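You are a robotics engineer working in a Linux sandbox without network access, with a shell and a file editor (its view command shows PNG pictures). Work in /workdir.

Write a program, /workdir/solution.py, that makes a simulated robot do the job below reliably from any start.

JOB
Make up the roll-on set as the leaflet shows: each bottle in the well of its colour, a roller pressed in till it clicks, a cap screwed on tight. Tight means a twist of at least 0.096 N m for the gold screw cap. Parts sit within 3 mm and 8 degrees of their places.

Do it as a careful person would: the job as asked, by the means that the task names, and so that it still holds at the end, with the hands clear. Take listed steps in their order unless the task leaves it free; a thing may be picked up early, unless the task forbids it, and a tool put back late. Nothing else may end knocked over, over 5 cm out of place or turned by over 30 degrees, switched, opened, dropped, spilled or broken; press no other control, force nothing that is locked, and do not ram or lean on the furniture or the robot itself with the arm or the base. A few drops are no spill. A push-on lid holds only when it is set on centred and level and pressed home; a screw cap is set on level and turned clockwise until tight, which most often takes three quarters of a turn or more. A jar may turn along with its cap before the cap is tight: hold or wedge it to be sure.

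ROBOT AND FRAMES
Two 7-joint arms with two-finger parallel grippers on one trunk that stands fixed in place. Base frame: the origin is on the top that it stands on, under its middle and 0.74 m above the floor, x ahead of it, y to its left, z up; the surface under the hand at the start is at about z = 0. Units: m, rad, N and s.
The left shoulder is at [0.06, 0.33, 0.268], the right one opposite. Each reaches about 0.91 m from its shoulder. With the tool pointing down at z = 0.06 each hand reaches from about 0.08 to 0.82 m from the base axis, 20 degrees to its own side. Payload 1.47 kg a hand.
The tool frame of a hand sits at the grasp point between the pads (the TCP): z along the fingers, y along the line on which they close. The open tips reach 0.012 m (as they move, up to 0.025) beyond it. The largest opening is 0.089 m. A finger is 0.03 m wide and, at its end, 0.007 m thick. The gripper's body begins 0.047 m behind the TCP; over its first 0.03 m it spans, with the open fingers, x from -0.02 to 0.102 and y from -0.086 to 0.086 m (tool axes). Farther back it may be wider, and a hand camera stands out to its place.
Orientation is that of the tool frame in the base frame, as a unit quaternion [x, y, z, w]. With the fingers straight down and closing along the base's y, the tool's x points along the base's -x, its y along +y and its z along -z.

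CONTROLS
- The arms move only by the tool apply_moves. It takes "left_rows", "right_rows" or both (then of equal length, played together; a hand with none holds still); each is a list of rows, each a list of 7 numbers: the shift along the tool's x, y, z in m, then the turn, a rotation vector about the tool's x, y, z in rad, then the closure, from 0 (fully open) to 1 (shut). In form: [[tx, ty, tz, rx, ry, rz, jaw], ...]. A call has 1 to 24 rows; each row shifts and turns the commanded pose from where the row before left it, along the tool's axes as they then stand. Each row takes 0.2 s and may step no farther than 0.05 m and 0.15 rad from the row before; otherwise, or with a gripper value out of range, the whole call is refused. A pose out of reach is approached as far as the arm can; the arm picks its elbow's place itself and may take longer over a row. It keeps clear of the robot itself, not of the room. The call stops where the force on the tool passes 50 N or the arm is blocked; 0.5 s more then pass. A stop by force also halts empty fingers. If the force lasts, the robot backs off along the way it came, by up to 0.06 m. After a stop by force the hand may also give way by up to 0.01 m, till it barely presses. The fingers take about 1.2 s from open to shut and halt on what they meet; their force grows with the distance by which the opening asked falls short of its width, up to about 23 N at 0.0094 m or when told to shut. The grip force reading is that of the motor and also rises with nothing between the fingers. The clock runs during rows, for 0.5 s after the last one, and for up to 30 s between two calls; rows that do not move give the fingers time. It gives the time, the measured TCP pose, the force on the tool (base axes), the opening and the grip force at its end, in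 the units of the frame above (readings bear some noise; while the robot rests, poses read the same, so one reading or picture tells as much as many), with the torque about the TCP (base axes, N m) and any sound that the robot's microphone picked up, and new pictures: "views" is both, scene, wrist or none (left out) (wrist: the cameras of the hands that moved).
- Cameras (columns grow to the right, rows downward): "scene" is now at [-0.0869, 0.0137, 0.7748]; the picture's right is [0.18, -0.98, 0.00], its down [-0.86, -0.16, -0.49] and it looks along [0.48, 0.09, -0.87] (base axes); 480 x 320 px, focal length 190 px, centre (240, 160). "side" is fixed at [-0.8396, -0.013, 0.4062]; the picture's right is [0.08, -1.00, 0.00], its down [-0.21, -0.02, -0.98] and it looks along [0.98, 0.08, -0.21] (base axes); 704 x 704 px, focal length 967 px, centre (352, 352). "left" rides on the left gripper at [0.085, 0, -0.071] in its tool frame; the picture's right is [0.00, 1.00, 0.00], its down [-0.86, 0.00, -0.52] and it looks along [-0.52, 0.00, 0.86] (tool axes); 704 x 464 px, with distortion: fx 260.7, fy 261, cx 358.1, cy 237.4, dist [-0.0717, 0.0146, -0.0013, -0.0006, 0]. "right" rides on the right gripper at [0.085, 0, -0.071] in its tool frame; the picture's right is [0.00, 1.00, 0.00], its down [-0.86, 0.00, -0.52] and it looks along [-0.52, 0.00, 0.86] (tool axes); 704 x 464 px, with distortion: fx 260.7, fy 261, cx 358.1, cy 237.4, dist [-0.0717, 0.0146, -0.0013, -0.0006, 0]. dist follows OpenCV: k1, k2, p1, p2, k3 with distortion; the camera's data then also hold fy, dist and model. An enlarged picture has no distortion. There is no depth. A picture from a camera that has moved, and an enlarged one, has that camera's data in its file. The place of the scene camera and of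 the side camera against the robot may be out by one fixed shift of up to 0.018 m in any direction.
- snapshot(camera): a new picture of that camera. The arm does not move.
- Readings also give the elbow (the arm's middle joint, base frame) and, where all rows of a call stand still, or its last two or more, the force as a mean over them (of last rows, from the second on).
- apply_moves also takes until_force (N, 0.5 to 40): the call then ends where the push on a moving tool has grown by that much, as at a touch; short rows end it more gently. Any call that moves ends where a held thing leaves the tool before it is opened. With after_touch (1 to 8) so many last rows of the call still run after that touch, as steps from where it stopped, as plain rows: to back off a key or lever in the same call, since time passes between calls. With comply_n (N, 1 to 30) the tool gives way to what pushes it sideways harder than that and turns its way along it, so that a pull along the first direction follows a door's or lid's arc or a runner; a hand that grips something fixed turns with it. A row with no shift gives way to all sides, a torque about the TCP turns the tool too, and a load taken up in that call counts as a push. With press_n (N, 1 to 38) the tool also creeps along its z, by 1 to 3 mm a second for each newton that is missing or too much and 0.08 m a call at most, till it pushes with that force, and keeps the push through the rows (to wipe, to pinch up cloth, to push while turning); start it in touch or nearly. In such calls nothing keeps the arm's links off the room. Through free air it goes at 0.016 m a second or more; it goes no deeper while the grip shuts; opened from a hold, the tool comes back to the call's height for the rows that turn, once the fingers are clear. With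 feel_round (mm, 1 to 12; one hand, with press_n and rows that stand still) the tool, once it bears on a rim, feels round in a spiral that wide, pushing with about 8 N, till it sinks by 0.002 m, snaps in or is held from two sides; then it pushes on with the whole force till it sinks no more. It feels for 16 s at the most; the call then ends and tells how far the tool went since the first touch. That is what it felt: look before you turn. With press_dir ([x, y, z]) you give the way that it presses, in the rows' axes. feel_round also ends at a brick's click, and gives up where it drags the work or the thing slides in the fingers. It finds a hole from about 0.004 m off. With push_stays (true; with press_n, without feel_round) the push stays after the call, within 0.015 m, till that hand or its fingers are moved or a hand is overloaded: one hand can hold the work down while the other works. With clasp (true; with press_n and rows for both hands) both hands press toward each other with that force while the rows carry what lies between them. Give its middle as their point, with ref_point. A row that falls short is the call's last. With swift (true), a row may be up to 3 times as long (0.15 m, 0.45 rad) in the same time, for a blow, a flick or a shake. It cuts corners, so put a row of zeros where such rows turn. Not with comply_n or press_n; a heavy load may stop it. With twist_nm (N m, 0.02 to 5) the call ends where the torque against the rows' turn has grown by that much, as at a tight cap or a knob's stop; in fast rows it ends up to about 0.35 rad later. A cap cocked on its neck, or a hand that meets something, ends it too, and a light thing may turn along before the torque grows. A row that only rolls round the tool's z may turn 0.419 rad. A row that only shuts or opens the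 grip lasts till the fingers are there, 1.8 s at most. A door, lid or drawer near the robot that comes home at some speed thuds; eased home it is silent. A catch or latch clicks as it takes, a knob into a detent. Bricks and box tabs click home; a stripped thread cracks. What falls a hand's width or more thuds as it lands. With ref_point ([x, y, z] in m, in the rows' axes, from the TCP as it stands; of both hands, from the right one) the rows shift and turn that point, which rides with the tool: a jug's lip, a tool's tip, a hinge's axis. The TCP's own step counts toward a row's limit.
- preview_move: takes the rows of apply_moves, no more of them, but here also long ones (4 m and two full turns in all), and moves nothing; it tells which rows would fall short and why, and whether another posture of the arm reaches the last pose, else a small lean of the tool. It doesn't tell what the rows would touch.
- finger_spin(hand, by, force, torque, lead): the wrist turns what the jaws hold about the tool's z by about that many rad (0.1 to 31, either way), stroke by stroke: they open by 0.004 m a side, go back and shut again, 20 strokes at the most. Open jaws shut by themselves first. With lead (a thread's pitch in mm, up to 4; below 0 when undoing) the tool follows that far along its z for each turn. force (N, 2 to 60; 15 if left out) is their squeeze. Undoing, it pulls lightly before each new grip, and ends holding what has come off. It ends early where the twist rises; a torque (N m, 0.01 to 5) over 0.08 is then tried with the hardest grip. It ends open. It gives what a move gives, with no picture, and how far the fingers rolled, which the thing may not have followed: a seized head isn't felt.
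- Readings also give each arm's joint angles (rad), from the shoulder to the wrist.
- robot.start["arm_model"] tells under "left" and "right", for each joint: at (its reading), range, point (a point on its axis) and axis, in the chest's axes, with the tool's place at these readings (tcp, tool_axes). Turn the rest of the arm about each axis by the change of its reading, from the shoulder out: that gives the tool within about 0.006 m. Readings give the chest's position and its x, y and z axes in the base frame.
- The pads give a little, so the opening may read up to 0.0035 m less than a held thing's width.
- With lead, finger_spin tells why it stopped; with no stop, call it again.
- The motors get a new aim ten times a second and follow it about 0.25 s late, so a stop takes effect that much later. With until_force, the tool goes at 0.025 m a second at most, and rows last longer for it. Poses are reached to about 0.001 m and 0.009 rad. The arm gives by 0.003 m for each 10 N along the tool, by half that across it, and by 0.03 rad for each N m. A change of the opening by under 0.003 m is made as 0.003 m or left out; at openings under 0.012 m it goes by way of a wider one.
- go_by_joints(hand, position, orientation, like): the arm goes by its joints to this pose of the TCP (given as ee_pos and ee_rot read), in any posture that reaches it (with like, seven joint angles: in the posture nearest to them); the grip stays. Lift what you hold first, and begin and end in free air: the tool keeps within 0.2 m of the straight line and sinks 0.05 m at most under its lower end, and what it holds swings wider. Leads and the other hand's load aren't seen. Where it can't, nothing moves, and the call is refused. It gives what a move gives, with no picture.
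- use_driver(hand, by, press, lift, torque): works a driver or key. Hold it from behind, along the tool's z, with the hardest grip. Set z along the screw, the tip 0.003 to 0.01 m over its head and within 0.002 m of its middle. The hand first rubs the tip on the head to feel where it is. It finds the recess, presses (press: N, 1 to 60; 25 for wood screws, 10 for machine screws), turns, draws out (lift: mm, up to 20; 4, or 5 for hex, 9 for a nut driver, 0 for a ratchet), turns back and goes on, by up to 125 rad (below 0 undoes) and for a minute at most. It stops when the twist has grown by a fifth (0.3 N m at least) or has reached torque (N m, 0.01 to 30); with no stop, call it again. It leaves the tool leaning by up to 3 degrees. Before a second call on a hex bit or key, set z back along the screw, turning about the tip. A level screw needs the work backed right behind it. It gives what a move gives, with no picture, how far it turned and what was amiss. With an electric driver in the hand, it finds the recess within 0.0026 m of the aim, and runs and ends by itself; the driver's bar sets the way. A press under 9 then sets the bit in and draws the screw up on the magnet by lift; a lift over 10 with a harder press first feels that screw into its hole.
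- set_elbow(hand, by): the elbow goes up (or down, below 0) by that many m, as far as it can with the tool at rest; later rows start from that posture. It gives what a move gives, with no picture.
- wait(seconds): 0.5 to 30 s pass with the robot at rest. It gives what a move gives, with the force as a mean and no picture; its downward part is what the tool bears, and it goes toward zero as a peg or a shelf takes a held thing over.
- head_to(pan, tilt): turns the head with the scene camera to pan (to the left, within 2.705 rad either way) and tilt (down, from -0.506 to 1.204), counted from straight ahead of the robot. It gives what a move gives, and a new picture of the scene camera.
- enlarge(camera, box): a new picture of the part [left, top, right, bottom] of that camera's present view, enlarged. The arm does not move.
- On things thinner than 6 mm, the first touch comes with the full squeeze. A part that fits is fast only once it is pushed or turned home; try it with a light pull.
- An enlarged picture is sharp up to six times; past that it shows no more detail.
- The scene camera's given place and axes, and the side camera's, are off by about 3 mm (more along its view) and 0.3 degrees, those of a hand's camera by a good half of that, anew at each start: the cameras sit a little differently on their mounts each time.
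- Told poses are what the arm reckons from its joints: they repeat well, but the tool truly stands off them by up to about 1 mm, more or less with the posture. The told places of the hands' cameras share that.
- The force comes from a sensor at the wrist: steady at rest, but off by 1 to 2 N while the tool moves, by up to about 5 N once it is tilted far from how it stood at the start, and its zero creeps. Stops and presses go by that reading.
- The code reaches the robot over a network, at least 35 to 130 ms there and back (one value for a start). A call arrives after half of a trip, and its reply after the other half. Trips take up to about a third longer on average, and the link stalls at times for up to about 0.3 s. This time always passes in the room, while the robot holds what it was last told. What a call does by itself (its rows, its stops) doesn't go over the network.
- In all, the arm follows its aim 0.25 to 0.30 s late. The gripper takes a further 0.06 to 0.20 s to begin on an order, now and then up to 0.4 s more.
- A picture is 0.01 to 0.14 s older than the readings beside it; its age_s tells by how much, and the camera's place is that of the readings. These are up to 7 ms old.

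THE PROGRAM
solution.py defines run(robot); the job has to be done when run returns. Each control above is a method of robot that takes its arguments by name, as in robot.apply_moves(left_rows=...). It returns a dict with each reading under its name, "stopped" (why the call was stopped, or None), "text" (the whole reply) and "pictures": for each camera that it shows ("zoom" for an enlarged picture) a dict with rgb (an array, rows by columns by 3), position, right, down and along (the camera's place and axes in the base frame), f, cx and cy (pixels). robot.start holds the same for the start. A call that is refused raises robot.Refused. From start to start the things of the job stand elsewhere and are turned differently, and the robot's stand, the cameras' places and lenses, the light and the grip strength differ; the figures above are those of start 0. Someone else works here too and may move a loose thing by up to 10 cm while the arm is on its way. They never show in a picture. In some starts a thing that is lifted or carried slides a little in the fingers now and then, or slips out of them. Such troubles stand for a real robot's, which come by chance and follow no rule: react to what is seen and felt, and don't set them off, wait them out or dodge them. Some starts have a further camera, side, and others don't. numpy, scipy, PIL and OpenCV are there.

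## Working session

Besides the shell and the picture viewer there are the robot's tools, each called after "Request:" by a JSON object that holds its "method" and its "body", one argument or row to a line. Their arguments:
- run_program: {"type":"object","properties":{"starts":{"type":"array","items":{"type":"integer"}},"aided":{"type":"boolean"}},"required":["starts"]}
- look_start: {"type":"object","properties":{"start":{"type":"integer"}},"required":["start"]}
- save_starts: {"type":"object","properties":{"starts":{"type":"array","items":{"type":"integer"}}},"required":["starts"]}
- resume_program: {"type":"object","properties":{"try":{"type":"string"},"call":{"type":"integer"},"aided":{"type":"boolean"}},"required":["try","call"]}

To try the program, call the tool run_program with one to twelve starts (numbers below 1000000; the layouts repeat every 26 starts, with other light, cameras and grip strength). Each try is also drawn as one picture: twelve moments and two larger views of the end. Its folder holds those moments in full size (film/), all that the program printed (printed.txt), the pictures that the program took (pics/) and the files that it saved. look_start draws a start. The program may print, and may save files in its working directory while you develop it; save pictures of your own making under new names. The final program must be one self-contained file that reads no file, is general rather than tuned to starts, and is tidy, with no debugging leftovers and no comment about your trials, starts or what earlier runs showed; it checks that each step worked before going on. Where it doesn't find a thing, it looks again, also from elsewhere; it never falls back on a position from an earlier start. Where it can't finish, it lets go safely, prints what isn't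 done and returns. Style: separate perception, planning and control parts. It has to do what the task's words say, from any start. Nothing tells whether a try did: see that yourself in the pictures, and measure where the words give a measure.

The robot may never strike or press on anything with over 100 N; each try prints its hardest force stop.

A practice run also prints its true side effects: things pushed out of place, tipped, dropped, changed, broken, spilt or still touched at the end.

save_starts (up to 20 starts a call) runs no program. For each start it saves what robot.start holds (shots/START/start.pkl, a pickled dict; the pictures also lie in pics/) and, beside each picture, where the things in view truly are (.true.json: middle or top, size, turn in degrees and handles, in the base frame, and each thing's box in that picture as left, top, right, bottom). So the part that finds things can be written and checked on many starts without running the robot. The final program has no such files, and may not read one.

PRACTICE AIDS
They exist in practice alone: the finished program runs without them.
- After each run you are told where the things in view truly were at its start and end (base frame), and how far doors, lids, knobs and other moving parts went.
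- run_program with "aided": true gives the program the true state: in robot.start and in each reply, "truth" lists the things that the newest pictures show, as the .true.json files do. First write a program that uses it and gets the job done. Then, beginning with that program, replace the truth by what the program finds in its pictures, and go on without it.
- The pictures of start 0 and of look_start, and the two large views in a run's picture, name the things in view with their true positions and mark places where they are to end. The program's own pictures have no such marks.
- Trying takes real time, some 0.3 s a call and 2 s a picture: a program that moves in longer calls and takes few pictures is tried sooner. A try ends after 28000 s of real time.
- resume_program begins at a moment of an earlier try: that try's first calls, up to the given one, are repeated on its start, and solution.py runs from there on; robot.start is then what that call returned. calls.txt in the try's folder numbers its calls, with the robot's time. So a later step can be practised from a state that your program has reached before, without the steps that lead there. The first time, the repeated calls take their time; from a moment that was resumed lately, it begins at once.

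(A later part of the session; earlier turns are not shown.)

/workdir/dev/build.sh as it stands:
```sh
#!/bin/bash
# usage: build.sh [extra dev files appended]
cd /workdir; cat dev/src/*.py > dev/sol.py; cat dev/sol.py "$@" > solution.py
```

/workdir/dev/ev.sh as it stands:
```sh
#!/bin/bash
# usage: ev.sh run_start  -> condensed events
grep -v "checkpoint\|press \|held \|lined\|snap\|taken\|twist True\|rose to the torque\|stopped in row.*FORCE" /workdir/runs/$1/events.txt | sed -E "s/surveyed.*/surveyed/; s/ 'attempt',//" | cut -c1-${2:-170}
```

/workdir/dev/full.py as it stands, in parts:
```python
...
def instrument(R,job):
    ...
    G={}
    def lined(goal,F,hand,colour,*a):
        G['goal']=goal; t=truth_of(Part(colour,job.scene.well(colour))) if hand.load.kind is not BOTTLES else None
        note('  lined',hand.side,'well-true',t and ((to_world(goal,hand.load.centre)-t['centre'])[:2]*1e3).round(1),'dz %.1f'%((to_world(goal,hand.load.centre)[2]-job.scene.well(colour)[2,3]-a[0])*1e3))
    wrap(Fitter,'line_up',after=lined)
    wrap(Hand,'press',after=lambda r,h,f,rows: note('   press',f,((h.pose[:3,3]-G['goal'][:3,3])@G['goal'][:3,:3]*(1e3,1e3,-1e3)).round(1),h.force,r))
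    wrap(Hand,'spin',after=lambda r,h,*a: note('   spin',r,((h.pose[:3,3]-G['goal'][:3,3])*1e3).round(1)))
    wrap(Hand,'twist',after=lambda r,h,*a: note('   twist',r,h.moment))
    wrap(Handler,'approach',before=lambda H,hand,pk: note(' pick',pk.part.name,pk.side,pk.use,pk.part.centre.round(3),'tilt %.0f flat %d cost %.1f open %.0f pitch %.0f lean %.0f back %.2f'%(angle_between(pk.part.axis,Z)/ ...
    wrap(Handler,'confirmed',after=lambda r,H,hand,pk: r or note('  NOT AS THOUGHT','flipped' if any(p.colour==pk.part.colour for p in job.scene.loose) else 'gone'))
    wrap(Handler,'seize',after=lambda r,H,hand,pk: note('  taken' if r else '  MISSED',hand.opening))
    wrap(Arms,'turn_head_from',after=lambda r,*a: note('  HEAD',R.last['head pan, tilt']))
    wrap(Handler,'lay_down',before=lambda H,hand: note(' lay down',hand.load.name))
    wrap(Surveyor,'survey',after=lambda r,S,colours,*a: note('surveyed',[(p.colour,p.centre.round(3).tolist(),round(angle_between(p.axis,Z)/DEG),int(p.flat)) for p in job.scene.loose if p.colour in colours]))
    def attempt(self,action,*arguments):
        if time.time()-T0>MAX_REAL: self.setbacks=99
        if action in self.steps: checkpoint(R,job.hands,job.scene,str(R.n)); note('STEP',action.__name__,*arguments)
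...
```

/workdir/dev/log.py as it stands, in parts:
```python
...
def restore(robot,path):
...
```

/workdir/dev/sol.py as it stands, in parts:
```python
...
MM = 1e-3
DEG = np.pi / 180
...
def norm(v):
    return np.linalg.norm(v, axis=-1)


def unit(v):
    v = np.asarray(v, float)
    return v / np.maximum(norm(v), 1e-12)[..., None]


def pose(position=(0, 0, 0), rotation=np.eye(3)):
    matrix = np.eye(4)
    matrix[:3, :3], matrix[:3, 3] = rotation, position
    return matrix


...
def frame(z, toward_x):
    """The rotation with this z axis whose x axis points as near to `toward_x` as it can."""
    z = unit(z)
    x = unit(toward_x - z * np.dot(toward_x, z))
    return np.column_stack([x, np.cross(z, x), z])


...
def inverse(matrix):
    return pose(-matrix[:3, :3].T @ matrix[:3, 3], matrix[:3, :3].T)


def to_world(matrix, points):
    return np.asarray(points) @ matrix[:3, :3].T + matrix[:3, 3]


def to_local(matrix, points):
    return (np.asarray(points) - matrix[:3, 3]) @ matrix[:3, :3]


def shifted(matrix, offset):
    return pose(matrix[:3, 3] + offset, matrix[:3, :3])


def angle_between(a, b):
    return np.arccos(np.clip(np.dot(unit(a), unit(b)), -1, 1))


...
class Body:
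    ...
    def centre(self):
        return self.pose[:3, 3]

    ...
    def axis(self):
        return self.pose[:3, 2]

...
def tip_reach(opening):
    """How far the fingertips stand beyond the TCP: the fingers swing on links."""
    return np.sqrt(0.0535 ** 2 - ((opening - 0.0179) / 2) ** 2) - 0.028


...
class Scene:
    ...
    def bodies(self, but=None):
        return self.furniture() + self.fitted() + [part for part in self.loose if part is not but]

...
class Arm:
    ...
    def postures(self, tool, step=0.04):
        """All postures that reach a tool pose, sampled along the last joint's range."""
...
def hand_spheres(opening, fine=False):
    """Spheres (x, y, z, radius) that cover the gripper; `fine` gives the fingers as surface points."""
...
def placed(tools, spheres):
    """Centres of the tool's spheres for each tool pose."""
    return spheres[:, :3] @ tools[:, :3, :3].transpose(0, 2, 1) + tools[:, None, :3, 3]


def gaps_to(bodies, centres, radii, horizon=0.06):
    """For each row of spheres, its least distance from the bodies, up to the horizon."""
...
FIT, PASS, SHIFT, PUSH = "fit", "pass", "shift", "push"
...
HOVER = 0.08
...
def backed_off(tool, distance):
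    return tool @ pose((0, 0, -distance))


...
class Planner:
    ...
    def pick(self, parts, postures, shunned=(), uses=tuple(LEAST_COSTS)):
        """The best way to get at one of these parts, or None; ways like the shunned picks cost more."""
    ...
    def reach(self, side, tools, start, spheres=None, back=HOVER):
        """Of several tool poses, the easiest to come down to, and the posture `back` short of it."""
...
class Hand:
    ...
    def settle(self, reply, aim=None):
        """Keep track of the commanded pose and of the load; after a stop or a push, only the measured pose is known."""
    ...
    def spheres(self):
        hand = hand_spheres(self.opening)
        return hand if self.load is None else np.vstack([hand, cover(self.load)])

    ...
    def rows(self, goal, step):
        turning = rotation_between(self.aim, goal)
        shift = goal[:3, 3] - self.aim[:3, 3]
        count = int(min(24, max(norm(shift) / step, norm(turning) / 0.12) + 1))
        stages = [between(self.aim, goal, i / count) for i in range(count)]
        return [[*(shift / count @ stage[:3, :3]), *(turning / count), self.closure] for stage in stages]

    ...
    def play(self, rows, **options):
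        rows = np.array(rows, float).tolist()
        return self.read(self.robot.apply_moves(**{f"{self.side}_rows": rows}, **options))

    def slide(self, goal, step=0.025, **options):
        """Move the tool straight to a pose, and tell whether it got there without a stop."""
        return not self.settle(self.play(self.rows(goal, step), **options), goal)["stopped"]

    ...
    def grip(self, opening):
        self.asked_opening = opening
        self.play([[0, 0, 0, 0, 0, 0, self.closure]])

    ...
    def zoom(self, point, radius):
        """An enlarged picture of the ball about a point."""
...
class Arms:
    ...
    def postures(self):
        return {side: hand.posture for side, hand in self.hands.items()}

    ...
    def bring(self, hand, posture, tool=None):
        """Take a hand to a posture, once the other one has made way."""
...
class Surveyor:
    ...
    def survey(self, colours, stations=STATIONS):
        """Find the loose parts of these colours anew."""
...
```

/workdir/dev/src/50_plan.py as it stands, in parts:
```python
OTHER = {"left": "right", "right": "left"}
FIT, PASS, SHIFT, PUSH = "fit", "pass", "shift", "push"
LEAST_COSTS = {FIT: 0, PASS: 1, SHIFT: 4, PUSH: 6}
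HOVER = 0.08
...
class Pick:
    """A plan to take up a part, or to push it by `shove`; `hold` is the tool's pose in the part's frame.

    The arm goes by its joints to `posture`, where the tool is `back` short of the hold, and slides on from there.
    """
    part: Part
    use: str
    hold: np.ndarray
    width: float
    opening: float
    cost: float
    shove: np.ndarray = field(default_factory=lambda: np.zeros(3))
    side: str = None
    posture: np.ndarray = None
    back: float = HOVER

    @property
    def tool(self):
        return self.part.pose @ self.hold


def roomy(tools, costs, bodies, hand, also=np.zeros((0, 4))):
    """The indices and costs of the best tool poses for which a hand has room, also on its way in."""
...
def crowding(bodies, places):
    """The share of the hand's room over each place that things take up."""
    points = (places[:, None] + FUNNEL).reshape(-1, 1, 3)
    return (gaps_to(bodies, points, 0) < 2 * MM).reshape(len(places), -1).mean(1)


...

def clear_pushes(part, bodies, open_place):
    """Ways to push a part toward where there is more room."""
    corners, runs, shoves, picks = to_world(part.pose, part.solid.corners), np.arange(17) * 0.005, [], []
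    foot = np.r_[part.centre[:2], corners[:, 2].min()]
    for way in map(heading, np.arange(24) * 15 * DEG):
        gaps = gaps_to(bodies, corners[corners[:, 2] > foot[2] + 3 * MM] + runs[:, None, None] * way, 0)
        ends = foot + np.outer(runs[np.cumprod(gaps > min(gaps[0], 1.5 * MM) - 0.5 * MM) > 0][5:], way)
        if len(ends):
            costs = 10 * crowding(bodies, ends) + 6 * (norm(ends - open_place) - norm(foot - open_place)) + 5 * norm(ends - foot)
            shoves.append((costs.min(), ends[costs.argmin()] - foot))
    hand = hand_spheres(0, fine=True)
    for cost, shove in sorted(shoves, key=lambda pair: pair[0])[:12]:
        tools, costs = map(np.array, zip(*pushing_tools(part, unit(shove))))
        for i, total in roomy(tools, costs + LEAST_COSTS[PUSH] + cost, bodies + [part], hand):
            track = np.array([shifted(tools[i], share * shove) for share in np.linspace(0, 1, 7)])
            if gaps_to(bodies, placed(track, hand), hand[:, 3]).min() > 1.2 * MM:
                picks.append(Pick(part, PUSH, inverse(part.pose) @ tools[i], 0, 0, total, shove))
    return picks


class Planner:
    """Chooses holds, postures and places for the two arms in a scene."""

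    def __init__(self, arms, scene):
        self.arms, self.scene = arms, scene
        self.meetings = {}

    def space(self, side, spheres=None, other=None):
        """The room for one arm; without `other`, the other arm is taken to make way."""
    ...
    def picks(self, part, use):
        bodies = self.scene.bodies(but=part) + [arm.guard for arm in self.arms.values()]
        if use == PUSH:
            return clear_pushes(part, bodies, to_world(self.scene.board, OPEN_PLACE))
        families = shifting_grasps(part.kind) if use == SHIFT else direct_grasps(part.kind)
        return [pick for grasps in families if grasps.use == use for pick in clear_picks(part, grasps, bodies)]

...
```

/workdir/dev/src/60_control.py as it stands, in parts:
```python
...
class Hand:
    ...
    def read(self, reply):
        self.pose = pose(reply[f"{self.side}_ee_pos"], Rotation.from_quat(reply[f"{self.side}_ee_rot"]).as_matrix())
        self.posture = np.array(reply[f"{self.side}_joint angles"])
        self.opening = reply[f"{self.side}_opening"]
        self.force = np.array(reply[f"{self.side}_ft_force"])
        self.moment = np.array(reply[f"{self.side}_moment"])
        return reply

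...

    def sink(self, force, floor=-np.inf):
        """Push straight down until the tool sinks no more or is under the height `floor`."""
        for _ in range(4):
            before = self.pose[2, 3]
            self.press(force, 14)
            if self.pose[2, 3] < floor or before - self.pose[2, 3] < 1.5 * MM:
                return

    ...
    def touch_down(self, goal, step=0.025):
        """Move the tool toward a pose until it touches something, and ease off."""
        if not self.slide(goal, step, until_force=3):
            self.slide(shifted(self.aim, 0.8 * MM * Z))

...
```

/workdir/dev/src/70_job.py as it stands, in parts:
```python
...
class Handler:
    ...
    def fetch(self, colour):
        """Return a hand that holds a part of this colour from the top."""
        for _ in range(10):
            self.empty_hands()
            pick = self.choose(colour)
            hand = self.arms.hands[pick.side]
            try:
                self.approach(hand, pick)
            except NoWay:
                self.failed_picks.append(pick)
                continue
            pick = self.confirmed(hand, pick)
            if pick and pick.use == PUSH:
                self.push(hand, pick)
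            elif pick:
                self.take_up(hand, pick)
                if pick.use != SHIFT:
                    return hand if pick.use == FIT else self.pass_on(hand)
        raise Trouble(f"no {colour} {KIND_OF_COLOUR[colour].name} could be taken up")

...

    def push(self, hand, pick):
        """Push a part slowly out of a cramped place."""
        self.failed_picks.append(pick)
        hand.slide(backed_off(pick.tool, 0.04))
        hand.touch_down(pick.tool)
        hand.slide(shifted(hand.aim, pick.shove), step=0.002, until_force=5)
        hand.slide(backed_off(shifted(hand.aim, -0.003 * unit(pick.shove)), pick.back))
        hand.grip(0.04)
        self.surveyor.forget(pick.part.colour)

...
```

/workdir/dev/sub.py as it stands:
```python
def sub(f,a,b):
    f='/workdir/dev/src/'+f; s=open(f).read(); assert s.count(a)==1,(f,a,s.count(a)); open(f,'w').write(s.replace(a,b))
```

View /workdir/runs/044_start73/film.png

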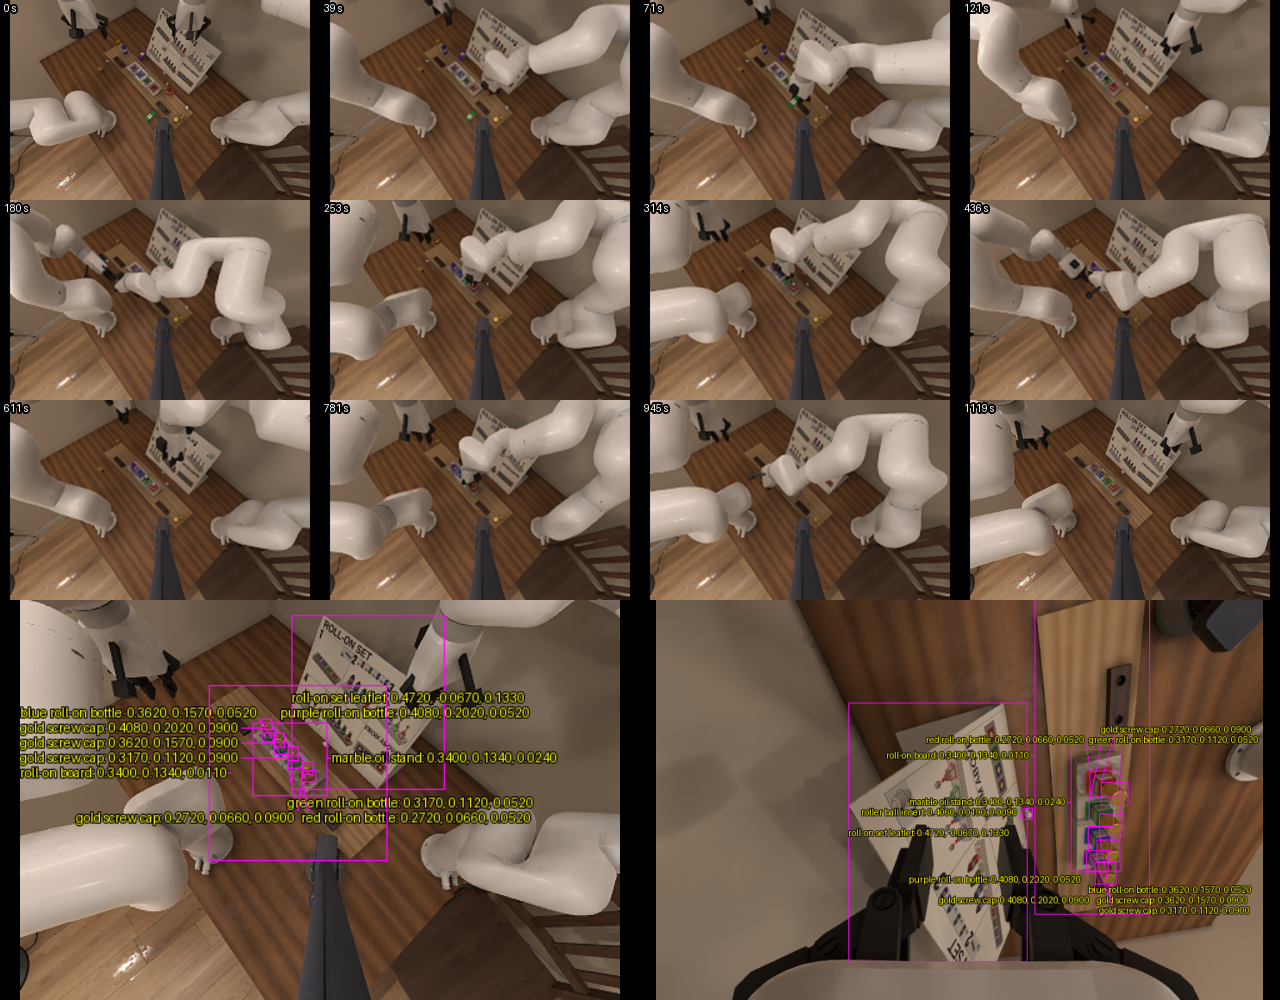

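```bash
cd /workdir; grep "surveyed" runs/039_start73/events.txt | sed -n '2,6p' | cut -c1-200; grep "#2[5-9][0-9] " runs/039_start73/events.txt | grep -v refused | cut -c1-150 | tail -12; grep "surveyed" runs/044_start73/events.txt | cut -c1-200; cat > dev/tr.sh <<'EOF'
#!/bin/bash
# usage: tr.sh run lo hi
awk -v lo=$2 -v hi=$3 '$1>=lo && $1<=hi' /workdir/runs/$1/trace.txt | grep apply_moves | sed -E "s/\[[-0-9., ]{40,}\] (\[[^]]*\] [0-9.]+)/\1/; s/the force on the tool changed by as much as was asked/FORCE/; s/; the commanded.*//; s/apply_moves //; s/'(left|right)_rows': //" | cut -c1-200
EOF
chmod +x dev/tr.sh; dev/tr.sh 044_start73 293 348
```

```text
#234 t357 r605 surveyed [('pale', [0.33, 0.001, 0.009], 100, 1), ('pale', [0.4, 0.009, 0.01], 70, 0)]
#256 t404 r683 surveyed [('pale', [0.321, -0.013, 0.009], 100, 1), ('pale', [0.4, 0.009, 0.009], 70, 0)]
#308 t491 r822 surveyed [('pale', [0.4, 0.008, 0.008], 70, 0)]
#363 t534 r940 surveyed []
#378 t574 r989 surveyed [('pale', [0.4, 0.008, 0.008], 68, 0)]
#269 t435 r725   held pale roller 1 fit [-1.9 -1.  -0.5] 0.5 true (array([-0.3, -0.6,  0.5]), 45, 45)
#271 t436 r729   held pale roller 2 fit [-1.  -0.9 -0.5] 1.3 true (array([-0.3, -0.6,  0.5]), 45, 45)
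#282 t454 r760   held pale roller 1 fit [ 0.2 -0.1  0.7] 0.4 true (array([0.1, 0.1, 1.5]), 1, 0)
#283 t454 r762   lined right well-true [ 0.3 -0.7] dz 1.4
#286 t460 r771    press 4 [ 0.3 -0.7  0.3] [0.  0.7 4.1] False
#287 t462 r775    press 9 [ 0.3 -1.   0.2] [-0.4  0.   8.3] False
#288 t464 r778    press 12 [ 0.2 -1.2 -0. ] [-0.4 -1.1 12.3] False
#289 t466 r781   apply_moves:  ['heard: snap']
#289 t466 r781    press 15 [ 0.1 -0.8 -1.4] [ 0.  -0.9 14.6] True
#292 t469 r786 checkpoint 292 call 292
#292 t469 r786 STEP press_roller purple
#292 t469 r789  pick pale roller right push [0.4   0.009 0.009] tilt 70 flat 0 cost 10.3 open 0 pitch 70 lean 0 back 0.08 [-0.048 -0.028  0.   ]
#313 t500 r662 surveyed [('pale', [0.326, -0.004, 0.009], 100, 1), ('pale', [0.406, 0.019, 0.009], 70, 0)]
#339 t556 r748 surveyed [('pale', [0.305, -0.027, 0.009], 100, 1), ('pale', [0.406, 0.019, 0.009], 68, 0)]
#361 t608 r823 surveyed [('pale', [0.32, -0.011, 0.009], 100, 1), ('pale', [0.406, 0.019, 0.01], 65, 0)]
293 472.7 right {[0.0, 0.0, 0.0, 0.0, 0.0, 0.0, 1, 1.0]} -> [0.3603, 0.1538, 0.1622] [0.5, 0.8, -0.4] 0.0 
296 476.3 right {[-0.0009, -0.0005, 0.0387, -0.0092, 0.0213, 0.0049, 2, 1.0]} -> [0.393, 0.005, 0.0734] [-0.9, 1.0, 0.9] 0.0 
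297 478.5 right {[-0.0, 0.0, 0.04, 0.0, 0.0, 0.0, 2, 1.0], 'until_force': 3} -> [0.383, -0.0101, 0.0379] [-0.6, 0.7, 0.7] 0.0 
298 481.1 right {[-0.0538, 0.0005, -0.0265, 0.0, 0.0, 0.0, 24, 1.0], 'until_force': 5} -> [0.3935, 0.0072, 0.0382] [-1.0, 0.8, 0.6] 0.0 stopped in row 10 (right hand): FORCE
299 482.5 right {[0.0027, -0.0, -0.0787, 0.0, 0.0, 0.0, 4, 1.0]} -> [0.4103, 0.0345, 0.1095] [-1.0, 0.6, 0.9] 0.0 
300 484.1 right {[0.0, 0.0, 0.0, 0.0, 0.0, 0.0, 1, 0.55]} -> [0.4105, 0.0346, 0.1097] [-1.1, 0.6, 0.9] 0.04 
314 516.3 left {[0.0, 0.0, 0.0, 0.0, 0.0, 0.0, 1, 1.0]} -> [0.4957, 0.2189, 0.3199] [-0.3, -0.1, -0.3] 0.0 
318 527.1 left {[-0.0009, -0.0002, 0.0396, -0.0005, -0.0, 0.0005, 2, 1.0]} -> [0.3522, 0.0098, 0.0736] [0.0, 0.1, 0.4] 0.0 
319 529.3 left {[-0.0, -0.0, 0.04, 0.0, 0.0, 0.0, 2, 1.0], 'until_force': 3} -> [0.3396, 0.0164, 0.0358] [-0.5, 0.3, -0.1] 0.0 
320 534.1 left {[-0.0, -0.04, -0.0, 0.0, 0.0, 0.0, 21, 1.0], 'until_force': 5} -> [0.3194, -0.0185, 0.0356] [0.0, -0.2, 0.1] 0.0 
321 535.5 left {[0.0, 0.003, -0.08, 0.0, 0.0, 0.0, 4, 1.0]} -> [0.3451, -0.0299, 0.1118] [0.2, 0.1, -0.1] 0.0 
322 537.3 left {[0.0, 0.0, 0.0, 0.0, 0.0, 0.0, 1, 0.55]} -> [0.3451, -0.03, 0.1118] [0.0, 0.0, 0.0] 0.04 
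340 573.8 left {[0.0, 0.0, 0.0, 0.0, 0.0, 0.0, 1, 1.0]} -> [0.4951, 0.2182, 0.32] [-0.1, -0.3, -0.1] 0.0 
344 583.2 left {[0.0008, 0.0002, 0.0403, 0.0016, -0.0, -0.0035, 2, 1.0]} -> [0.2804, -0.0368, 0.0705] [0.2, -0.2, -0.1] 0.0 
345 585.4 left {[-0.0, 0.0, 0.04, 0.0, 0.0, 0.0, 2, 1.0], 'until_force': 3} -> [0.2872, -0.0487, 0.0325] [0.3, 0.3, 0.1] 0.0 
346 589.2 left {[0.0001, -0.03, 0.0, 0.0, 0.0, 0.0, 16, 1.0], 'until_force': 5} -> [0.3131, -0.0329, 0.0323] [-0.1, 0.3, -0.1] 0.0 
347 590.7 left {[-0.0, 0.003, -0.08, 0.0, 0.0, 0.0, 4, 1.0]} -> [0.2972, -0.0111, 0.1077] [-0.1, 0.1, -0.2] 0.0 
348 592.3 left {[0.0, 0.0, 0.0, 0.0, 0.0, 0.0, 1, 0.55]} -> [0.2972, -0.0111, 0.1075] [0.1, -0.1, -0.4] 0.04 
```

```bash
cd /workdir/dev; cat > e13.py <<'EOF'
def run(robot):
    R,hands,scene,P,arms,S,H=restore(robot,'039_start73/ckpt_292')
    for trial in range(3):
        part=min([p for p in scene.loose if p.colour=='pale'],key=lambda p:norm(p.centre-(0.4,0.02,0)))
        way=scene.leaflet.pose[:3,1]; top=to_world(part.pose,part.solid.corners); top=top[top[:,2].argmax()]
        print('part',part.centre,angle_between(part.axis,Z)/DEG,'from leaflet',to_local(scene.leaflet.pose,part.centre)[1])
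        h=hands['right']; h.grip(0)
        tool=pose(top+(0.002+tip_reach(0))*Z+0.005*way,frame(-Z,way))
        hs=hand_spheres(0,fine=True); print('gap',gaps_to(scene.bodies(but=part),placed(tool[None],hs),hs[:,3]))
        t,q=P.reach('right',[(tool,0)],h.posture,h.spheres()); arms.bring(h,q,backed_off(tool,HOVER))
        h.zoom(part.centre,0.04)
        h.slide(backed_off(tool,0.02)); h.slide(backed_off(tool,-0.005),step=0.002,until_force=2); print(h.pose[:3,3]-tool[:3,3],h.force,R.last['stopped'])
        rep=h.settle(h.play(h.rows(shifted(h.aim,0.03*way),0.002),press_n=2)); print(h.pose[:3,3]-tool[:3,3],h.force,R.last['stopped'])
        h.slide(backed_off(h.aim,HOVER)); h.zoom(part.centre,0.04); h.grip(0.04)
        S.survey(['pale'])
        part=min([p for p in scene.loose if p.colour=='pale'],key=lambda p:norm(p.centre-(0.4,0.02,0)))
        pk=P.pick([part],arms.postures()); print('then',part.centre,pk.use,pk.cost)
        if pk.use!=PUSH: break
EOF
./build.sh dev/log.py dev/e13.py
```

```text
(no output)
```

Request:
{"method": "resume_program", "body": {
  "try": "039_start73",
  "call": 292
}}

```text
start 73: the program ran to its end; ended at 498 s after 23 calls; force stops 0; side effects: none; picture: runs/045_start73/film.png
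truly, at the start (base frame, m): purple roll-on bottle middle [0.53, 0.168, 0.014], turned -107.0 degrees; blue roll-on bottle middle [0.552, 0.29, 0.042], turned -155.0 degrees; green roll-on bottle middle [0.098, 0.076, 0.014], turned -130.0 degrees; red roll-on bottle middle [0.254, -0.026, 0.042], turned -134.0 degrees; roller ball insert middle [0.4, 0.009, 0.009], turned 152.0 degrees; roller ball insert middle [0.472, 0.401, 0.009], turned 179.0 degrees; roller ball insert middle [0.318, -0.013, 0.009], turned -104.0 degrees; roller ball insert middle [0.164, -0.135, 0.017], turned 147.0 degrees; gold screw cap middle [0.4, 0.431, 0.013], turned 140.0 degrees; gold screw cap middle [0.645, 0.362, 0.013], turned 46.0 degrees; gold screw cap middle [0.085, -0.071, 0.025], turned -135.0 degrees; gold screw cap middle [0.106, -0.106, 0.022], turned -47.0 degrees; roll-on set leaflet middle [0.472, -0.067, 0.133], turned -135.0 degrees; marble oil stand middle [0.339, 0.134, 0.024], turned -135.0 degrees; roll-on board middle [0.339, 0.134, 0.011], turned -135.0 degrees
truly, at the end (base frame, m): purple roll-on bottle middle [0.408, 0.202, 0.052], turned 135.0 degrees; blue roll-on bottle middle [0.362, 0.157, 0.052], turned -135.0 degrees; green roll-on bottle middle [0.317, 0.112, 0.052], turned 135.0 degrees; red roll-on bottle middle [0.271, 0.066, 0.052], turned -135.0 degrees; roller ball insert middle [0.393, 0.022, 0.008], turned 170.0 degrees; roller ball insert middle [0.317, 0.112, 0.088], turned -48.0 degrees; roller ball insert middle [0.326, -0.004, 0.008], turned -44.0 degrees; roller ball insert middle [0.271, 0.066, 0.088], turned -92.0 degrees; gold screw cap middle [0.4, 0.431, 0.013], turned 140.0 degrees; gold screw cap middle [0.645, 0.362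, 0.013], turned 46.0 degrees; gold screw cap middle [0.085, -0.071, 0.025], turned -135.0 degrees; gold screw cap middle [0.106, -0.106, 0.022], turned -47.0 degrees; roll-on set leaflet middle [0.472, -0.067, 0.133], turned -135.0 degrees; marble oil stand middle [0.339, 0.134, 0.024], turned -135.0 degrees; roll-on board middle [0.339, 0.134, 0.011], turned -135.0 degrees
part [0.4001 0.009  0.0093] 69.66486172690213 from leaflet 0.01280400011696578
gap [0.0102]
[ 0.0003 -0.0001 -0.0035] [0.2 0.8 0.3] stopped in row 13 (right hand): the force on the tool changed by as much as was asked; the commanded pose now lies on the row's line, as far along as the tool got
[-0.0218  0.0208 -0.0057] [ 0.4  0.6 -0.5] None
then [0.393  0.0224 0.0086] pass 1.3910612462363932
```

```bash
cd /workdir/dev; python3 - <<'EOF'
from sub import sub
sub('50_plan.py','''FIT, PASS, SHIFT, PUSH = "fit", "pass", "shift", "push"
LEAST_COSTS = {FIT: 0, PASS: 1, SHIFT: 4, PUSH: 6}''','''FIT, PASS, SHIFT, PUSH, ROLL = "fit", "pass", "shift", "push", "roll"
LEAST_COSTS = {FIT: 0, PASS: 1, SHIFT: 4, PUSH: 6, ROLL: 6.5}''')
sub('50_plan.py','''    """A plan to take up a part, or to push it by `shove`; `hold` is the tool's pose in the part's frame.
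''','''    """A plan to take up a part, or to push or roll it by a `shove` of the tool; `hold` is the tool's pose in the part's frame.
''')
s=open('src/50_plan.py').read(); a=s.index('def clear_pushes'); b=s.index('class Planner')
s=s[:a]+'''def rolling_tools(part, way):
    """Tool poses, with their costs, for shut fingertips that stand just over a lying part."""
    corners = to_world(part.pose, part.solid.corners)
    top = corners[corners[:, 2] > corners[:, 2].max() - 0.3 * MM].mean(0)
    for facing, ahead in itertools.product((way, -way), (-4, 0, 5)):
        yield pose(top + (tip_reach(0) + 2 * MM) * Z + ahead * MM * way, frame(-Z, facing)), 0.05 * (ahead + 4)


def ways_out(part, bodies, open_place, ways, shortest, longest):
    """The best free shift of a part along each way, with its cost, those toward the most room first."""
    corners, runs, shifts = to_world(part.pose, part.solid.corners), np.arange(0, longest + MM, 0.005), []
    foot = np.r_[part.centre[:2], corners[:, 2].min()]
    for way in ways:
        gaps = gaps_to(bodies, corners[corners[:, 2] > foot[2] + 3 * MM] + runs[:, None, None] * way, 0)
        free = np.cumprod(gaps > min(gaps[0], 1.5 * MM) - 0.5 * MM) > 0
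        ends = foot + np.outer(runs[free & (runs > shortest - MM)], way)
        if len(ends):
            costs = 10 * crowding(bodies, ends) + 6 * (norm(ends - open_place) - norm(foot - open_place)) + 5 * norm(ends - foot)
            shifts.append((costs.min(), ends[costs.argmin()] - foot))
    return sorted(shifts, key=lambda pair: pair[0])


def clear_shoves(part, use, bodies, open_place):
    """Ways to push a part toward where there is more room, or to roll it there: the fingers then go twice as far."""
    ways, hand, picks = list(map(heading, np.arange(24) * 15 * DEG)), hand_spheres(0, fine=True), []
    if use == PUSH:
        tools_for, shoves = pushing_tools, ways_out(part, bodies, open_place, ways, 0.025, 0.08)[:12]
    else:
        ways = [way for way in ways if part.kind.round and abs(part.axis[2]) < 0.5 and abs(way @ part.axis) < 0.35]
        tools_for, shoves = rolling_tools, [(cost, 2 * shift) for cost, shift in ways_out(part, bodies, open_place, ways, 0.015, 0.015)]
    for cost, shove in shoves:
        tools, costs = map(np.array, zip(*tools_for(part, unit(shove))))
        for i, total in roomy(tools, costs + LEAST_COSTS[use] + cost, bodies + [part], hand):
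            track = np.array([shifted(tools[i], share * shove) for share in np.linspace(0, 1, 7)])
            if gaps_to(bodies, placed(track, hand), hand[:, 3]).min() > 1.2 * MM:
                picks.append(Pick(part, use, inverse(part.pose) @ tools[i], 0, 0, total, shove))
    return picks


'''+s[b:]
open('src/50_plan.py','w').write(s)
sub('50_plan.py','''        if use == PUSH:
            return clear_pushes(part, bodies, to_world''','''        if use in (PUSH, ROLL):
            return clear_shoves(part, use, bodies, to_world''')
sub('60_control.py','''    def sink(self, force''','''    def wipe(self, shift):
        """Move the tool slowly sideways while it presses lightly on what is under it."""
        self.settle(self.play(self.rows(shifted(self.aim, shift), 0.002), press_n=2, until_force=6))

    def sink(self, force''')
sub('70_job.py','''            if pick and pick.use == PUSH:
                self.push(hand, pick)''','''            if pick and pick.use in (PUSH, ROLL):
                self.shove(hand, pick)''')
sub('70_job.py','''    def push(self, hand, pick):
        """Push a part slowly out of a cramped place."""
        self.failed_picks.append(pick)
        hand.slide(backed_off(pick.tool, 0.04))
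        hand.touch_down(pick.tool)
        hand.slide(shifted(hand.aim, pick.shove), step=0.002, until_force=5)
''','''    def shove(self, hand, pick):
        """Push or roll a part slowly out of a cramped place."""
        self.failed_picks.append(pick)
        if pick.use == PUSH:
            hand.slide(backed_off(pick.tool, 0.04))
            hand.touch_down(pick.tool)
            hand.slide(shifted(hand.aim, pick.shove), step=0.002, until_force=5)
        else:
            hand.slide(backed_off(pick.tool, 0.02))
            hand.slide(backed_off(pick.tool, -0.006), step=0.002, until_force=2)
            hand.wipe(pick.shove)
''')
EOF
sed -i "s/pk.use==PUSH/pk.use in (PUSH,ROLL)/" t24.py full.py; sed -i "s/942:/946:/" full.py; ./build.sh; export OMP_NUM_THREADS=1 OPENBLAS_NUM_THREADS=1; python3 t24.py | grep "push\|NONE\|roll\|U\|R[0-9+]"
```

```text
 0 parks [7, 2]  rP1.7 rF0.3 lF0.4 rP1.5 lP1.7 lP1.9 lS5.6 lU8.4 lP1.3 lP1.4 lP1.5 rP+2.2 t9.7
   z5 e0 push pale at [ 0.168 -0.157  0.009] tilt 100 pitch 101 lean 20 width 0 open 0 cost 8.4 x-0 [-0.039 -0.039]
 1 parks [7, 2]  rF0.2 rF0.2 lF0.3 lF0.3 lP1.4 rS4.7 rS5.7 lU8.0 lP1.4 lP1.8 rP3.5 rS5.6 t3.5
   z18 e0 push pale at [0.448 0.258 0.018] tilt 100 pitch 116 lean 20 width 0 open 0 cost 8.0 x+1 [ 0.048 -0.028]
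 3 parks [7, 2]  rF0.2 rF0.4 lP2.0 rP1.7 rP2.5 rP3.0 rS4.6 lR8.5 lP1.2 lP1.6 lP3.1 lS5.3 t3.5
   z29 e1 roll pale at [0.512 0.321 0.018] tilt 101 pitch 101 lean 0 width 0 open 0 cost 8.5 x-0 [ 0.021 -0.021]
 5 parks [7, 4]  rP1.3 lP4.7 lF0.3 lP1.3 lP2.0 lP3.6 lS5.5 rU7.2 lP1.2 lP1.4 rP1.6 rP3.6 t6.4
   z14 e0 push pale at [ 0.109 -0.107  0.018] tilt 101 pitch 94 lean 20 width 0 open 0 cost 7.2 x-0 [-0.022  0.039]
12 parks [7, 4]  rF0.3 lP1.7 lP2.0 rP1.3 lP1.5 lP1.9 lP2.5 rU7.6 lP1.3 lP1.5 rP3.7 rS5.3 t3.8
   z18 e0 push pale at [ 0.22  -0.033  0.018] tilt 101 pitch 103 lean 20 width 0 open 0 cost 7.6 x+0 [-0.04   0.069]
13 parks [7, 2]  lP2.0 rF0.3 lP1.5 lF0.2 rP1.8 lP1.9 lP3.6 rR8.5 rP1.3 rP2.4 lP2.5 lP3.3 t7.2
   z29 e1 roll pale at [0.197 0.009 0.018] tilt 100 pitch 100 lean 0 width 0 open 0 cost 8.5 x-0 [0.03 0.  ]
15 parks [7, 4]  rS4.3 lS+6.8 lP1.7 rS4.4 lP1.9 lP1.9 rP2.9 lU10.8 lP1.2 lP1.9 rP2.2 rS6.5 t8.4
   z5 e1 push pale at [ 0.341 -0.065  0.009] tilt 100 pitch 100 lean 0 width 0 open 0 cost 10.8 x-1 [-0.049 -0.049]
   NONE gold [([0.058, 0.018, 0.013], 90)]
20 parks [7, 4]  lS6.4 lS+5.4 lF0.2 rF0.3 rF0.5 lP1.3 lP1.4 rU+8.3 lP1.2 lP2.1 rP3.7 rU8.7 t5.4
   z9 e0 push pale at [ 0.075 -0.027  0.009] tilt 100 pitch 87 lean 35 width 0 open 0 cost 8.3 x-0 [0.04  0.069]
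   z16 e1 push gold at [ 0.107 -0.252  0.022] tilt 90 pitch 100 lean 35 width 0 open 0 cost 8.7 x-1 [-0.069  0.04 ]
21 parks [7, 2]  rF0.2 lP+3.3 lF0.3 rP2.0 lP1.6 lP1.9 lU9.3 rR10.2 lP1.5 lP1.5 lF+2.2 lP2.6 t8.6
   z5 e0 push pale at [ 0.319 -0.012  0.009] tilt 100 pitch 119 lean 20 width 0 open 0 cost 9.3 x+1 [-0.013 -0.022]
   z22 e1 roll pale at [0.4   0.009 0.011] tilt 70 pitch 70 lean 0 width 0 open 0 cost 10.2 x+0 [-0.021  0.021]
```

```bash
cd /workdir; dev/ev.sh 039_start63 190 | grep -v "HEAD\|refused\|spin" | sed -n '/#272/,/#520/p'; dev/tr.sh 039_start63 274 280; dev/tr.sh 039_start63 313 319;  dev/tr.sh 039_start63 351 357; dev/tr.sh 039_start63 424 430
```

```text
#272 t425 r667 STEP press_roller purple
#272 t425 r667  pick pale roller right pass [0.42  0.09  0.009] tilt 100 flat 1 cost 2.9 open 22 pitch 90 lean 18 back 0.08 
#280 t436 r681   MISSED 0.0221
#280 t436 r681 SETBACK the right hand missed the pale roller ['attempt', 'press_roller', 'set_in', 'fetch', 'take_up']
#311 t461 r735 surveyed
#311 t461 r735 STEP press_roller purple
#311 t461 r735  pick pale roller left pass [0.42  0.09  0.009] tilt 100 flat 1 cost 3.0 open 22 pitch 90 lean 18 back 0.08 
#319 t482 r754   MISSED 0.0221
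#319 t482 r754 SETBACK the left hand missed the pale roller ['attempt', 'press_roller', 'set_in', 'fetch', 'take_up']
#349 t507 r798 surveyed
#349 t507 r798 STEP press_roller purple
#349 t507 r798  pick pale roller left pass [0.42  0.09  0.009] tilt 100 flat 1 cost 6.0 open 22 pitch 90 lean 18 back 0.08 
#357 t527 r817   MISSED 0.0221
#357 t527 r817 SETBACK the left hand missed the pale roller ['attempt', 'press_roller', 'set_in', 'fetch', 'take_up']
#388 t552 r870 surveyed
#388 t552 r870 STEP press_roller purple
#388 t552 r870  pick pale roller right pass [0.42  0.09  0.009] tilt 100 flat 1 cost 6.0 open 22 pitch 90 lean 18 back 0.08 
#422 t613 r963 STEP screw_cap red
#422 t613 r963  pick gold cap left pass [0.569 0.345 0.022] tilt 90 flat 1 cost 1.4 open 38 pitch 90 lean 0 back 0.08 
#430 t626 r977   MISSED 0.0381
#430 t626 r977 SETBACK the left hand missed the gold cap ['attempt', 'screw_cap', 'set_in', 'fetch', 'take_up']
#456 t650 r1019 surveyed
#456 t650 r1019 STEP screw_cap red
#456 t650 r1019  pick gold cap left pass [0.518 0.273 0.022] tilt 93 flat 0 cost 1.3 open 38 pitch 90 lean 3 back 0.08 
#491 t763 r1173 STEP screw_cap green
#491 t763 r1173  pick gold cap left pass [0.655 0.462 0.013] tilt 90 flat 1 cost 1.3 open 38 pitch 90 lean 0 back 0.08 
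#529 t878 r1346 STEP screw_cap blue
#532 t891 r1361  pick gold cap left pass [ 0.104 -0.046  0.022] tilt 90 flat 1 cost 3.0 open 38 pitch 90 lean 15 back 0.08 
#573 t1017 r1570 STEP screw_cap purple
#573 t1017 r1578  pick gold cap right shift [ 0.066 -0.116  0.019] tilt 68 flat 0 cost 4.9 open 38 pitch 60 lean 9 back 0.08 
#583 t1038 r1600  lay down gold cap
#603 t1075 r1651 surveyed
#603 t1075 r1652  pick gold cap left pass [0.263 0.27  0.013] tilt 90 flat 1 cost 2.5 open 38 pitch 90 lean 15 back 0.08 
#641 t1198 r1852 END
277 430.9 right {[-0.0001, 0.0009, 0.0297, -0.0019, 0.0025, 0.0103, 2, 0.75]} -> [0.4363, 0.0776, 0.0799] [0.3, -0.6, -0.2] 0.0221 
278 433.5 right {[-0.0, -0.0, 0.05, 0.0, 0.0, 0.0, 3, 0.75], 'until_force': 4} -> [0.4358, 0.0906, 0.0414] [0.3, -0.8, -0.2] 0.0221 stopped in row 3 (right hand): FORCE
279 434.3 right {[0.0, 0.0, 0.0, 0.0, 0.0, 0.0, 1, 0.75]} -> [0.4358, 0.0901, 0.0418] [0.0, 0.7, 0.1] 0.0221 
280 435.7 right {[-0.0, 0.0007, -0.0703, 0.0002, 0.0014, -0.0002, 3, 0.75]} -> [0.4358, 0.0674, 0.1082] [0.5, -0.7, -0.1] 0.0221 
316 476.8 left {[-0.0001, -0.0006, 0.0301, 0.0003, -0.001, -0.0015, 2, 0.75]} -> [0.4351, 0.0786, 0.0799] [0.5, 0.7, 0.1] 0.0221 
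317 479.5 left {[-0.0, -0.0, 0.05, 0.0, 0.0, 0.0, 3, 0.75], 'until_force': 4} -> [0.4352, 0.0918, 0.0403] [0.1, 0.7, 0.5] 0.0221 stopped in row 3 (left hand): FORCE
318 480.3 left {[0.0, 0.0, 0.0, 0.0, 0.0, 0.0, 1, 0.75]} -> [0.4354, 0.0917, 0.0405] [0.2, 0.5, 0.4] 0.0221 
319 481.6 left {[-0.0004, 0.0003, -0.0714, 0.002, 0.0038, -0.0024, 3, 0.75]} -> [0.4355, 0.0682, 0.1085] [0.3, 0.8, 0.4] 0.0221 
354 521.4 left {[-0.0001, -0.0006, 0.0301, 0.0003, -0.0009, -0.0016, 2, 0.75]} -> [0.4357, 0.0789, 0.0788] [0.4, 0.7, 0.4] 0.0221 
355 524.2 left {[-0.0, -0.0, 0.05, 0.0, 0.0, 0.0, 3, 0.75], 'until_force': 4} -> [0.4352, 0.0925, 0.0373] [0.4, 0.1, 0.1] 0.0221 stopped in row 3 (left hand): FORCE
356 525.1 left {[0.0, 0.0, 0.0, 0.0, 0.0, 0.0, 1, 0.75]} -> [0.4355, 0.0923, 0.0376] [0.4, 0.1, 0.3] 0.0221 
357 526.6 left {[0.0, -0.0, -0.0745, 0.0018, -0.0008, -0.0027, 3, 0.75]} -> [0.4352, 0.069, 0.1085] [0.5, -0.2, 0.4] 0.0221 
426 618.6 left {[-0.0002, 0.0006, 0.03, -0.0, 0.0003, 0.0103, 2, 0.57]} -> [0.572, 0.3642, 0.0893] [0.5, -0.2, 0.6] 0.0381 
427 621.2 left {[-0.0, 0.0, 0.05, 0.0, 0.0, 0.0, 3, 0.57], 'until_force': 4} -> [0.5719, 0.364, 0.0393] [0.1, -0.2, 0.8] 0.0381 
428 622.7 left {[0.0, 0.0, 0.0, 0.0, 0.0, 0.0, 1, 1.0]} -> [0.572, 0.364, 0.0393] [0.0, -0.2, 0.8] 0.0 
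429 624.1 left {[0.0, 0.0, 0.0, 0.0, 0.0, 0.0, 1, 0.57]} -> [0.572, 0.364, 0.0393] [0.1, -0.2, 0.9] 0.0381 
430 625.6 left {[0.0, -0.0, -0.08, 0.0, 0.0, 0.0, 4, 0.57]} -> [0.5718, 0.3642, 0.1197] [0.2, 0.0, 0.7] 0.0381 
```

```bash
cd /workdir; dev/ev.sh 039_start67 170 | grep -v "HEAD\|spin" | sed -n '/#32[0-9] /,$p' | awk '/refused/{n++; next} {if(n) print "   (" n " refused)"; n=0; print}' | head -90
```

```text
#328 t525 r813 STEP press_roller purple
#328 t525 r819  pick pale roller left push [ 0.34  -0.065  0.009] tilt 100 flat 1 cost 10.6 open 0 pitch 98 lean 20 back 0.08 [0.049 0.049 0.   ]
#352 t559 r868 surveyed
#352 t559 r875  pick pale roller right push [ 0.352 -0.043  0.01 ] tilt 69 flat 0 cost 11.0 open 0 pitch 81 lean 20 back 0.08 [0.029 0.008 0.   ]
#376 t600 r932 surveyed
#376 t600 r940  pick pale roller left push [ 0.355 -0.04   0.009] tilt 100 flat 1 cost 11.0 open 0 pitch 100 lean 0 back 0.08 [0.03 0.   0.  ]
#402 t645 r997 surveyed
#402 t645 r997  pick pale roller right pass [ 0.364 -0.047  0.009] tilt 100 flat 1 cost 2.0 open 22 pitch 90 lean 10 back 0.08 
   (1 refused)
#436 t699 r1078 STEP screw_cap red
#436 t699 r1079  pick gold cap left pass [0.57  0.198 0.022] tilt 90 flat 1 cost 1.3 open 38 pitch 90 lean 0 back 0.08 
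   (10 refused)
#475 t819 r1244 STEP screw_cap green
#475 t819 r1245  pick gold cap left pass [0.539 0.386 0.013] tilt 90 flat 1 cost 1.2 open 38 pitch 90 lean 0 back 0.08 
#508 t922 r1395 STEP screw_cap blue
#508 t922 r1399  pick gold cap right pass [ 0.13  -0.144  0.022] tilt 90 flat 1 cost 2.1 open 38 pitch 90 lean 15 back 0.08 
#544 t1033 r1569 STEP screw_cap purple
#544 t1033 r1607  pick gold cap right push [ 0.054 -0.202  0.016] tilt 180 flat 1 cost 9.7 open 0 pitch 145 lean 35 back 0.08 [-0.061  0.035  0.   ]
#563 t1094 r1668 surveyed
#563 t1094 r1673  pick gold cap right pass [ 0.002 -0.17   0.016] tilt 180 flat 1 cost 2.6 open 38 pitch 180 lean 0 back 0.08 
#565 t1114 r1720  pick gold cap right shift [ 0.002 -0.17   0.016] tilt 180 flat 1 cost 5.9 open 38 pitch 180 lean 0 back 0.08 
#566 t1137 r1762  pick gold cap right pass [ 0.002 -0.17   0.016] tilt 180 flat 1 cost 5.9 open 38 pitch 180 lean 0 back 0.08 
   (6 refused)
#573 t1184 r1831  pick gold cap right shift [ 0.002 -0.17   0.016] tilt 180 flat 1 cost 7.4 open 38 pitch 180 lean 0 back 0.08 
   (18 refused)
#574 t1206 r1909  pick gold cap right pass [ 0.002 -0.17   0.016] tilt 180 flat 1 cost 7.9 open 38 pitch 180 lean 0 back 0.08 
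   (18 refused)
#575 t1251 r2010  pick gold cap right push [ 0.002 -0.17   0.016] tilt 180 flat 1 cost 8.4 open 0 pitch 160 lean 20 back 0.08 [-0.    -0.025  0.   ]
#594 t1371 r2135 surveyed
#594 t1371 r2156  pick gold cap right push [ 0.01  -0.183  0.016] tilt 180 flat 1 cost 8.5 open 0 pitch 160 lean 20 back 0.08 [-0.013 -0.022  0.   ]
#613 t1428 r2221 surveyed
#613 t1428 r2252  pick gold cap right push [-0.004 -0.191  0.016] tilt 180 flat 1 cost 8.9 open 0 pitch 160 lean 20 back 0.08 [0.006 0.024 0.   ]
   (18 refused)
#629 t1480 r2332  pick gold cap right push [-0.004 -0.191  0.016] tilt 180 flat 1 cost 8.9 open 0 pitch 160 lean 20 back 0.16 [-0.018 -0.018  0.   ]
#662 t1552 r2408 surveyed
#662 t1552 r2408 STEP screw_cap purple
#662 t1552 r2430  pick gold cap right push [-0.019 -0.196  0.016] tilt 180 flat 1 cost 7.9 open 0 pitch 160 lean 20 back 0.08 [0.022 0.013 0.   ]
   (1 refused)
#684 t1616 r2497 surveyed
#684 t1616 r2532  pick gold cap right push [-0.011 -0.184  0.016] tilt 180 flat 1 cost 8.9 open 0 pitch 155 lean 25 back 0.08 [-0.018  0.018  0.   ]
#705 t1680 r2597 surveyed
#705 t1680 r2598  pick gold cap left pass [-0.021 -0.167  0.013] tilt 90 flat 1 cost 2.6 open 38 pitch 105 lean 15 back 0.08 
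#707 t1695 r2627  pick gold cap right pass [-0.021 -0.167  0.013] tilt 90 flat 1 cost 2.6 open 38 pitch 105 lean 15 back 0.08 
#725 t1729 r2660 surveyed
#753 t1767 r2711 surveyed
#753 t1767 r2711   NOT AS THOUGHT flipped
#753 t1767 r2717  pick gold cap right pass [-0.02  -0.167  0.016] tilt 180 flat 1 cost 2.5 open 38 pitch 180 lean 0 back 0.08 
   (4 refused)
#805 t1945 r2995 END
```

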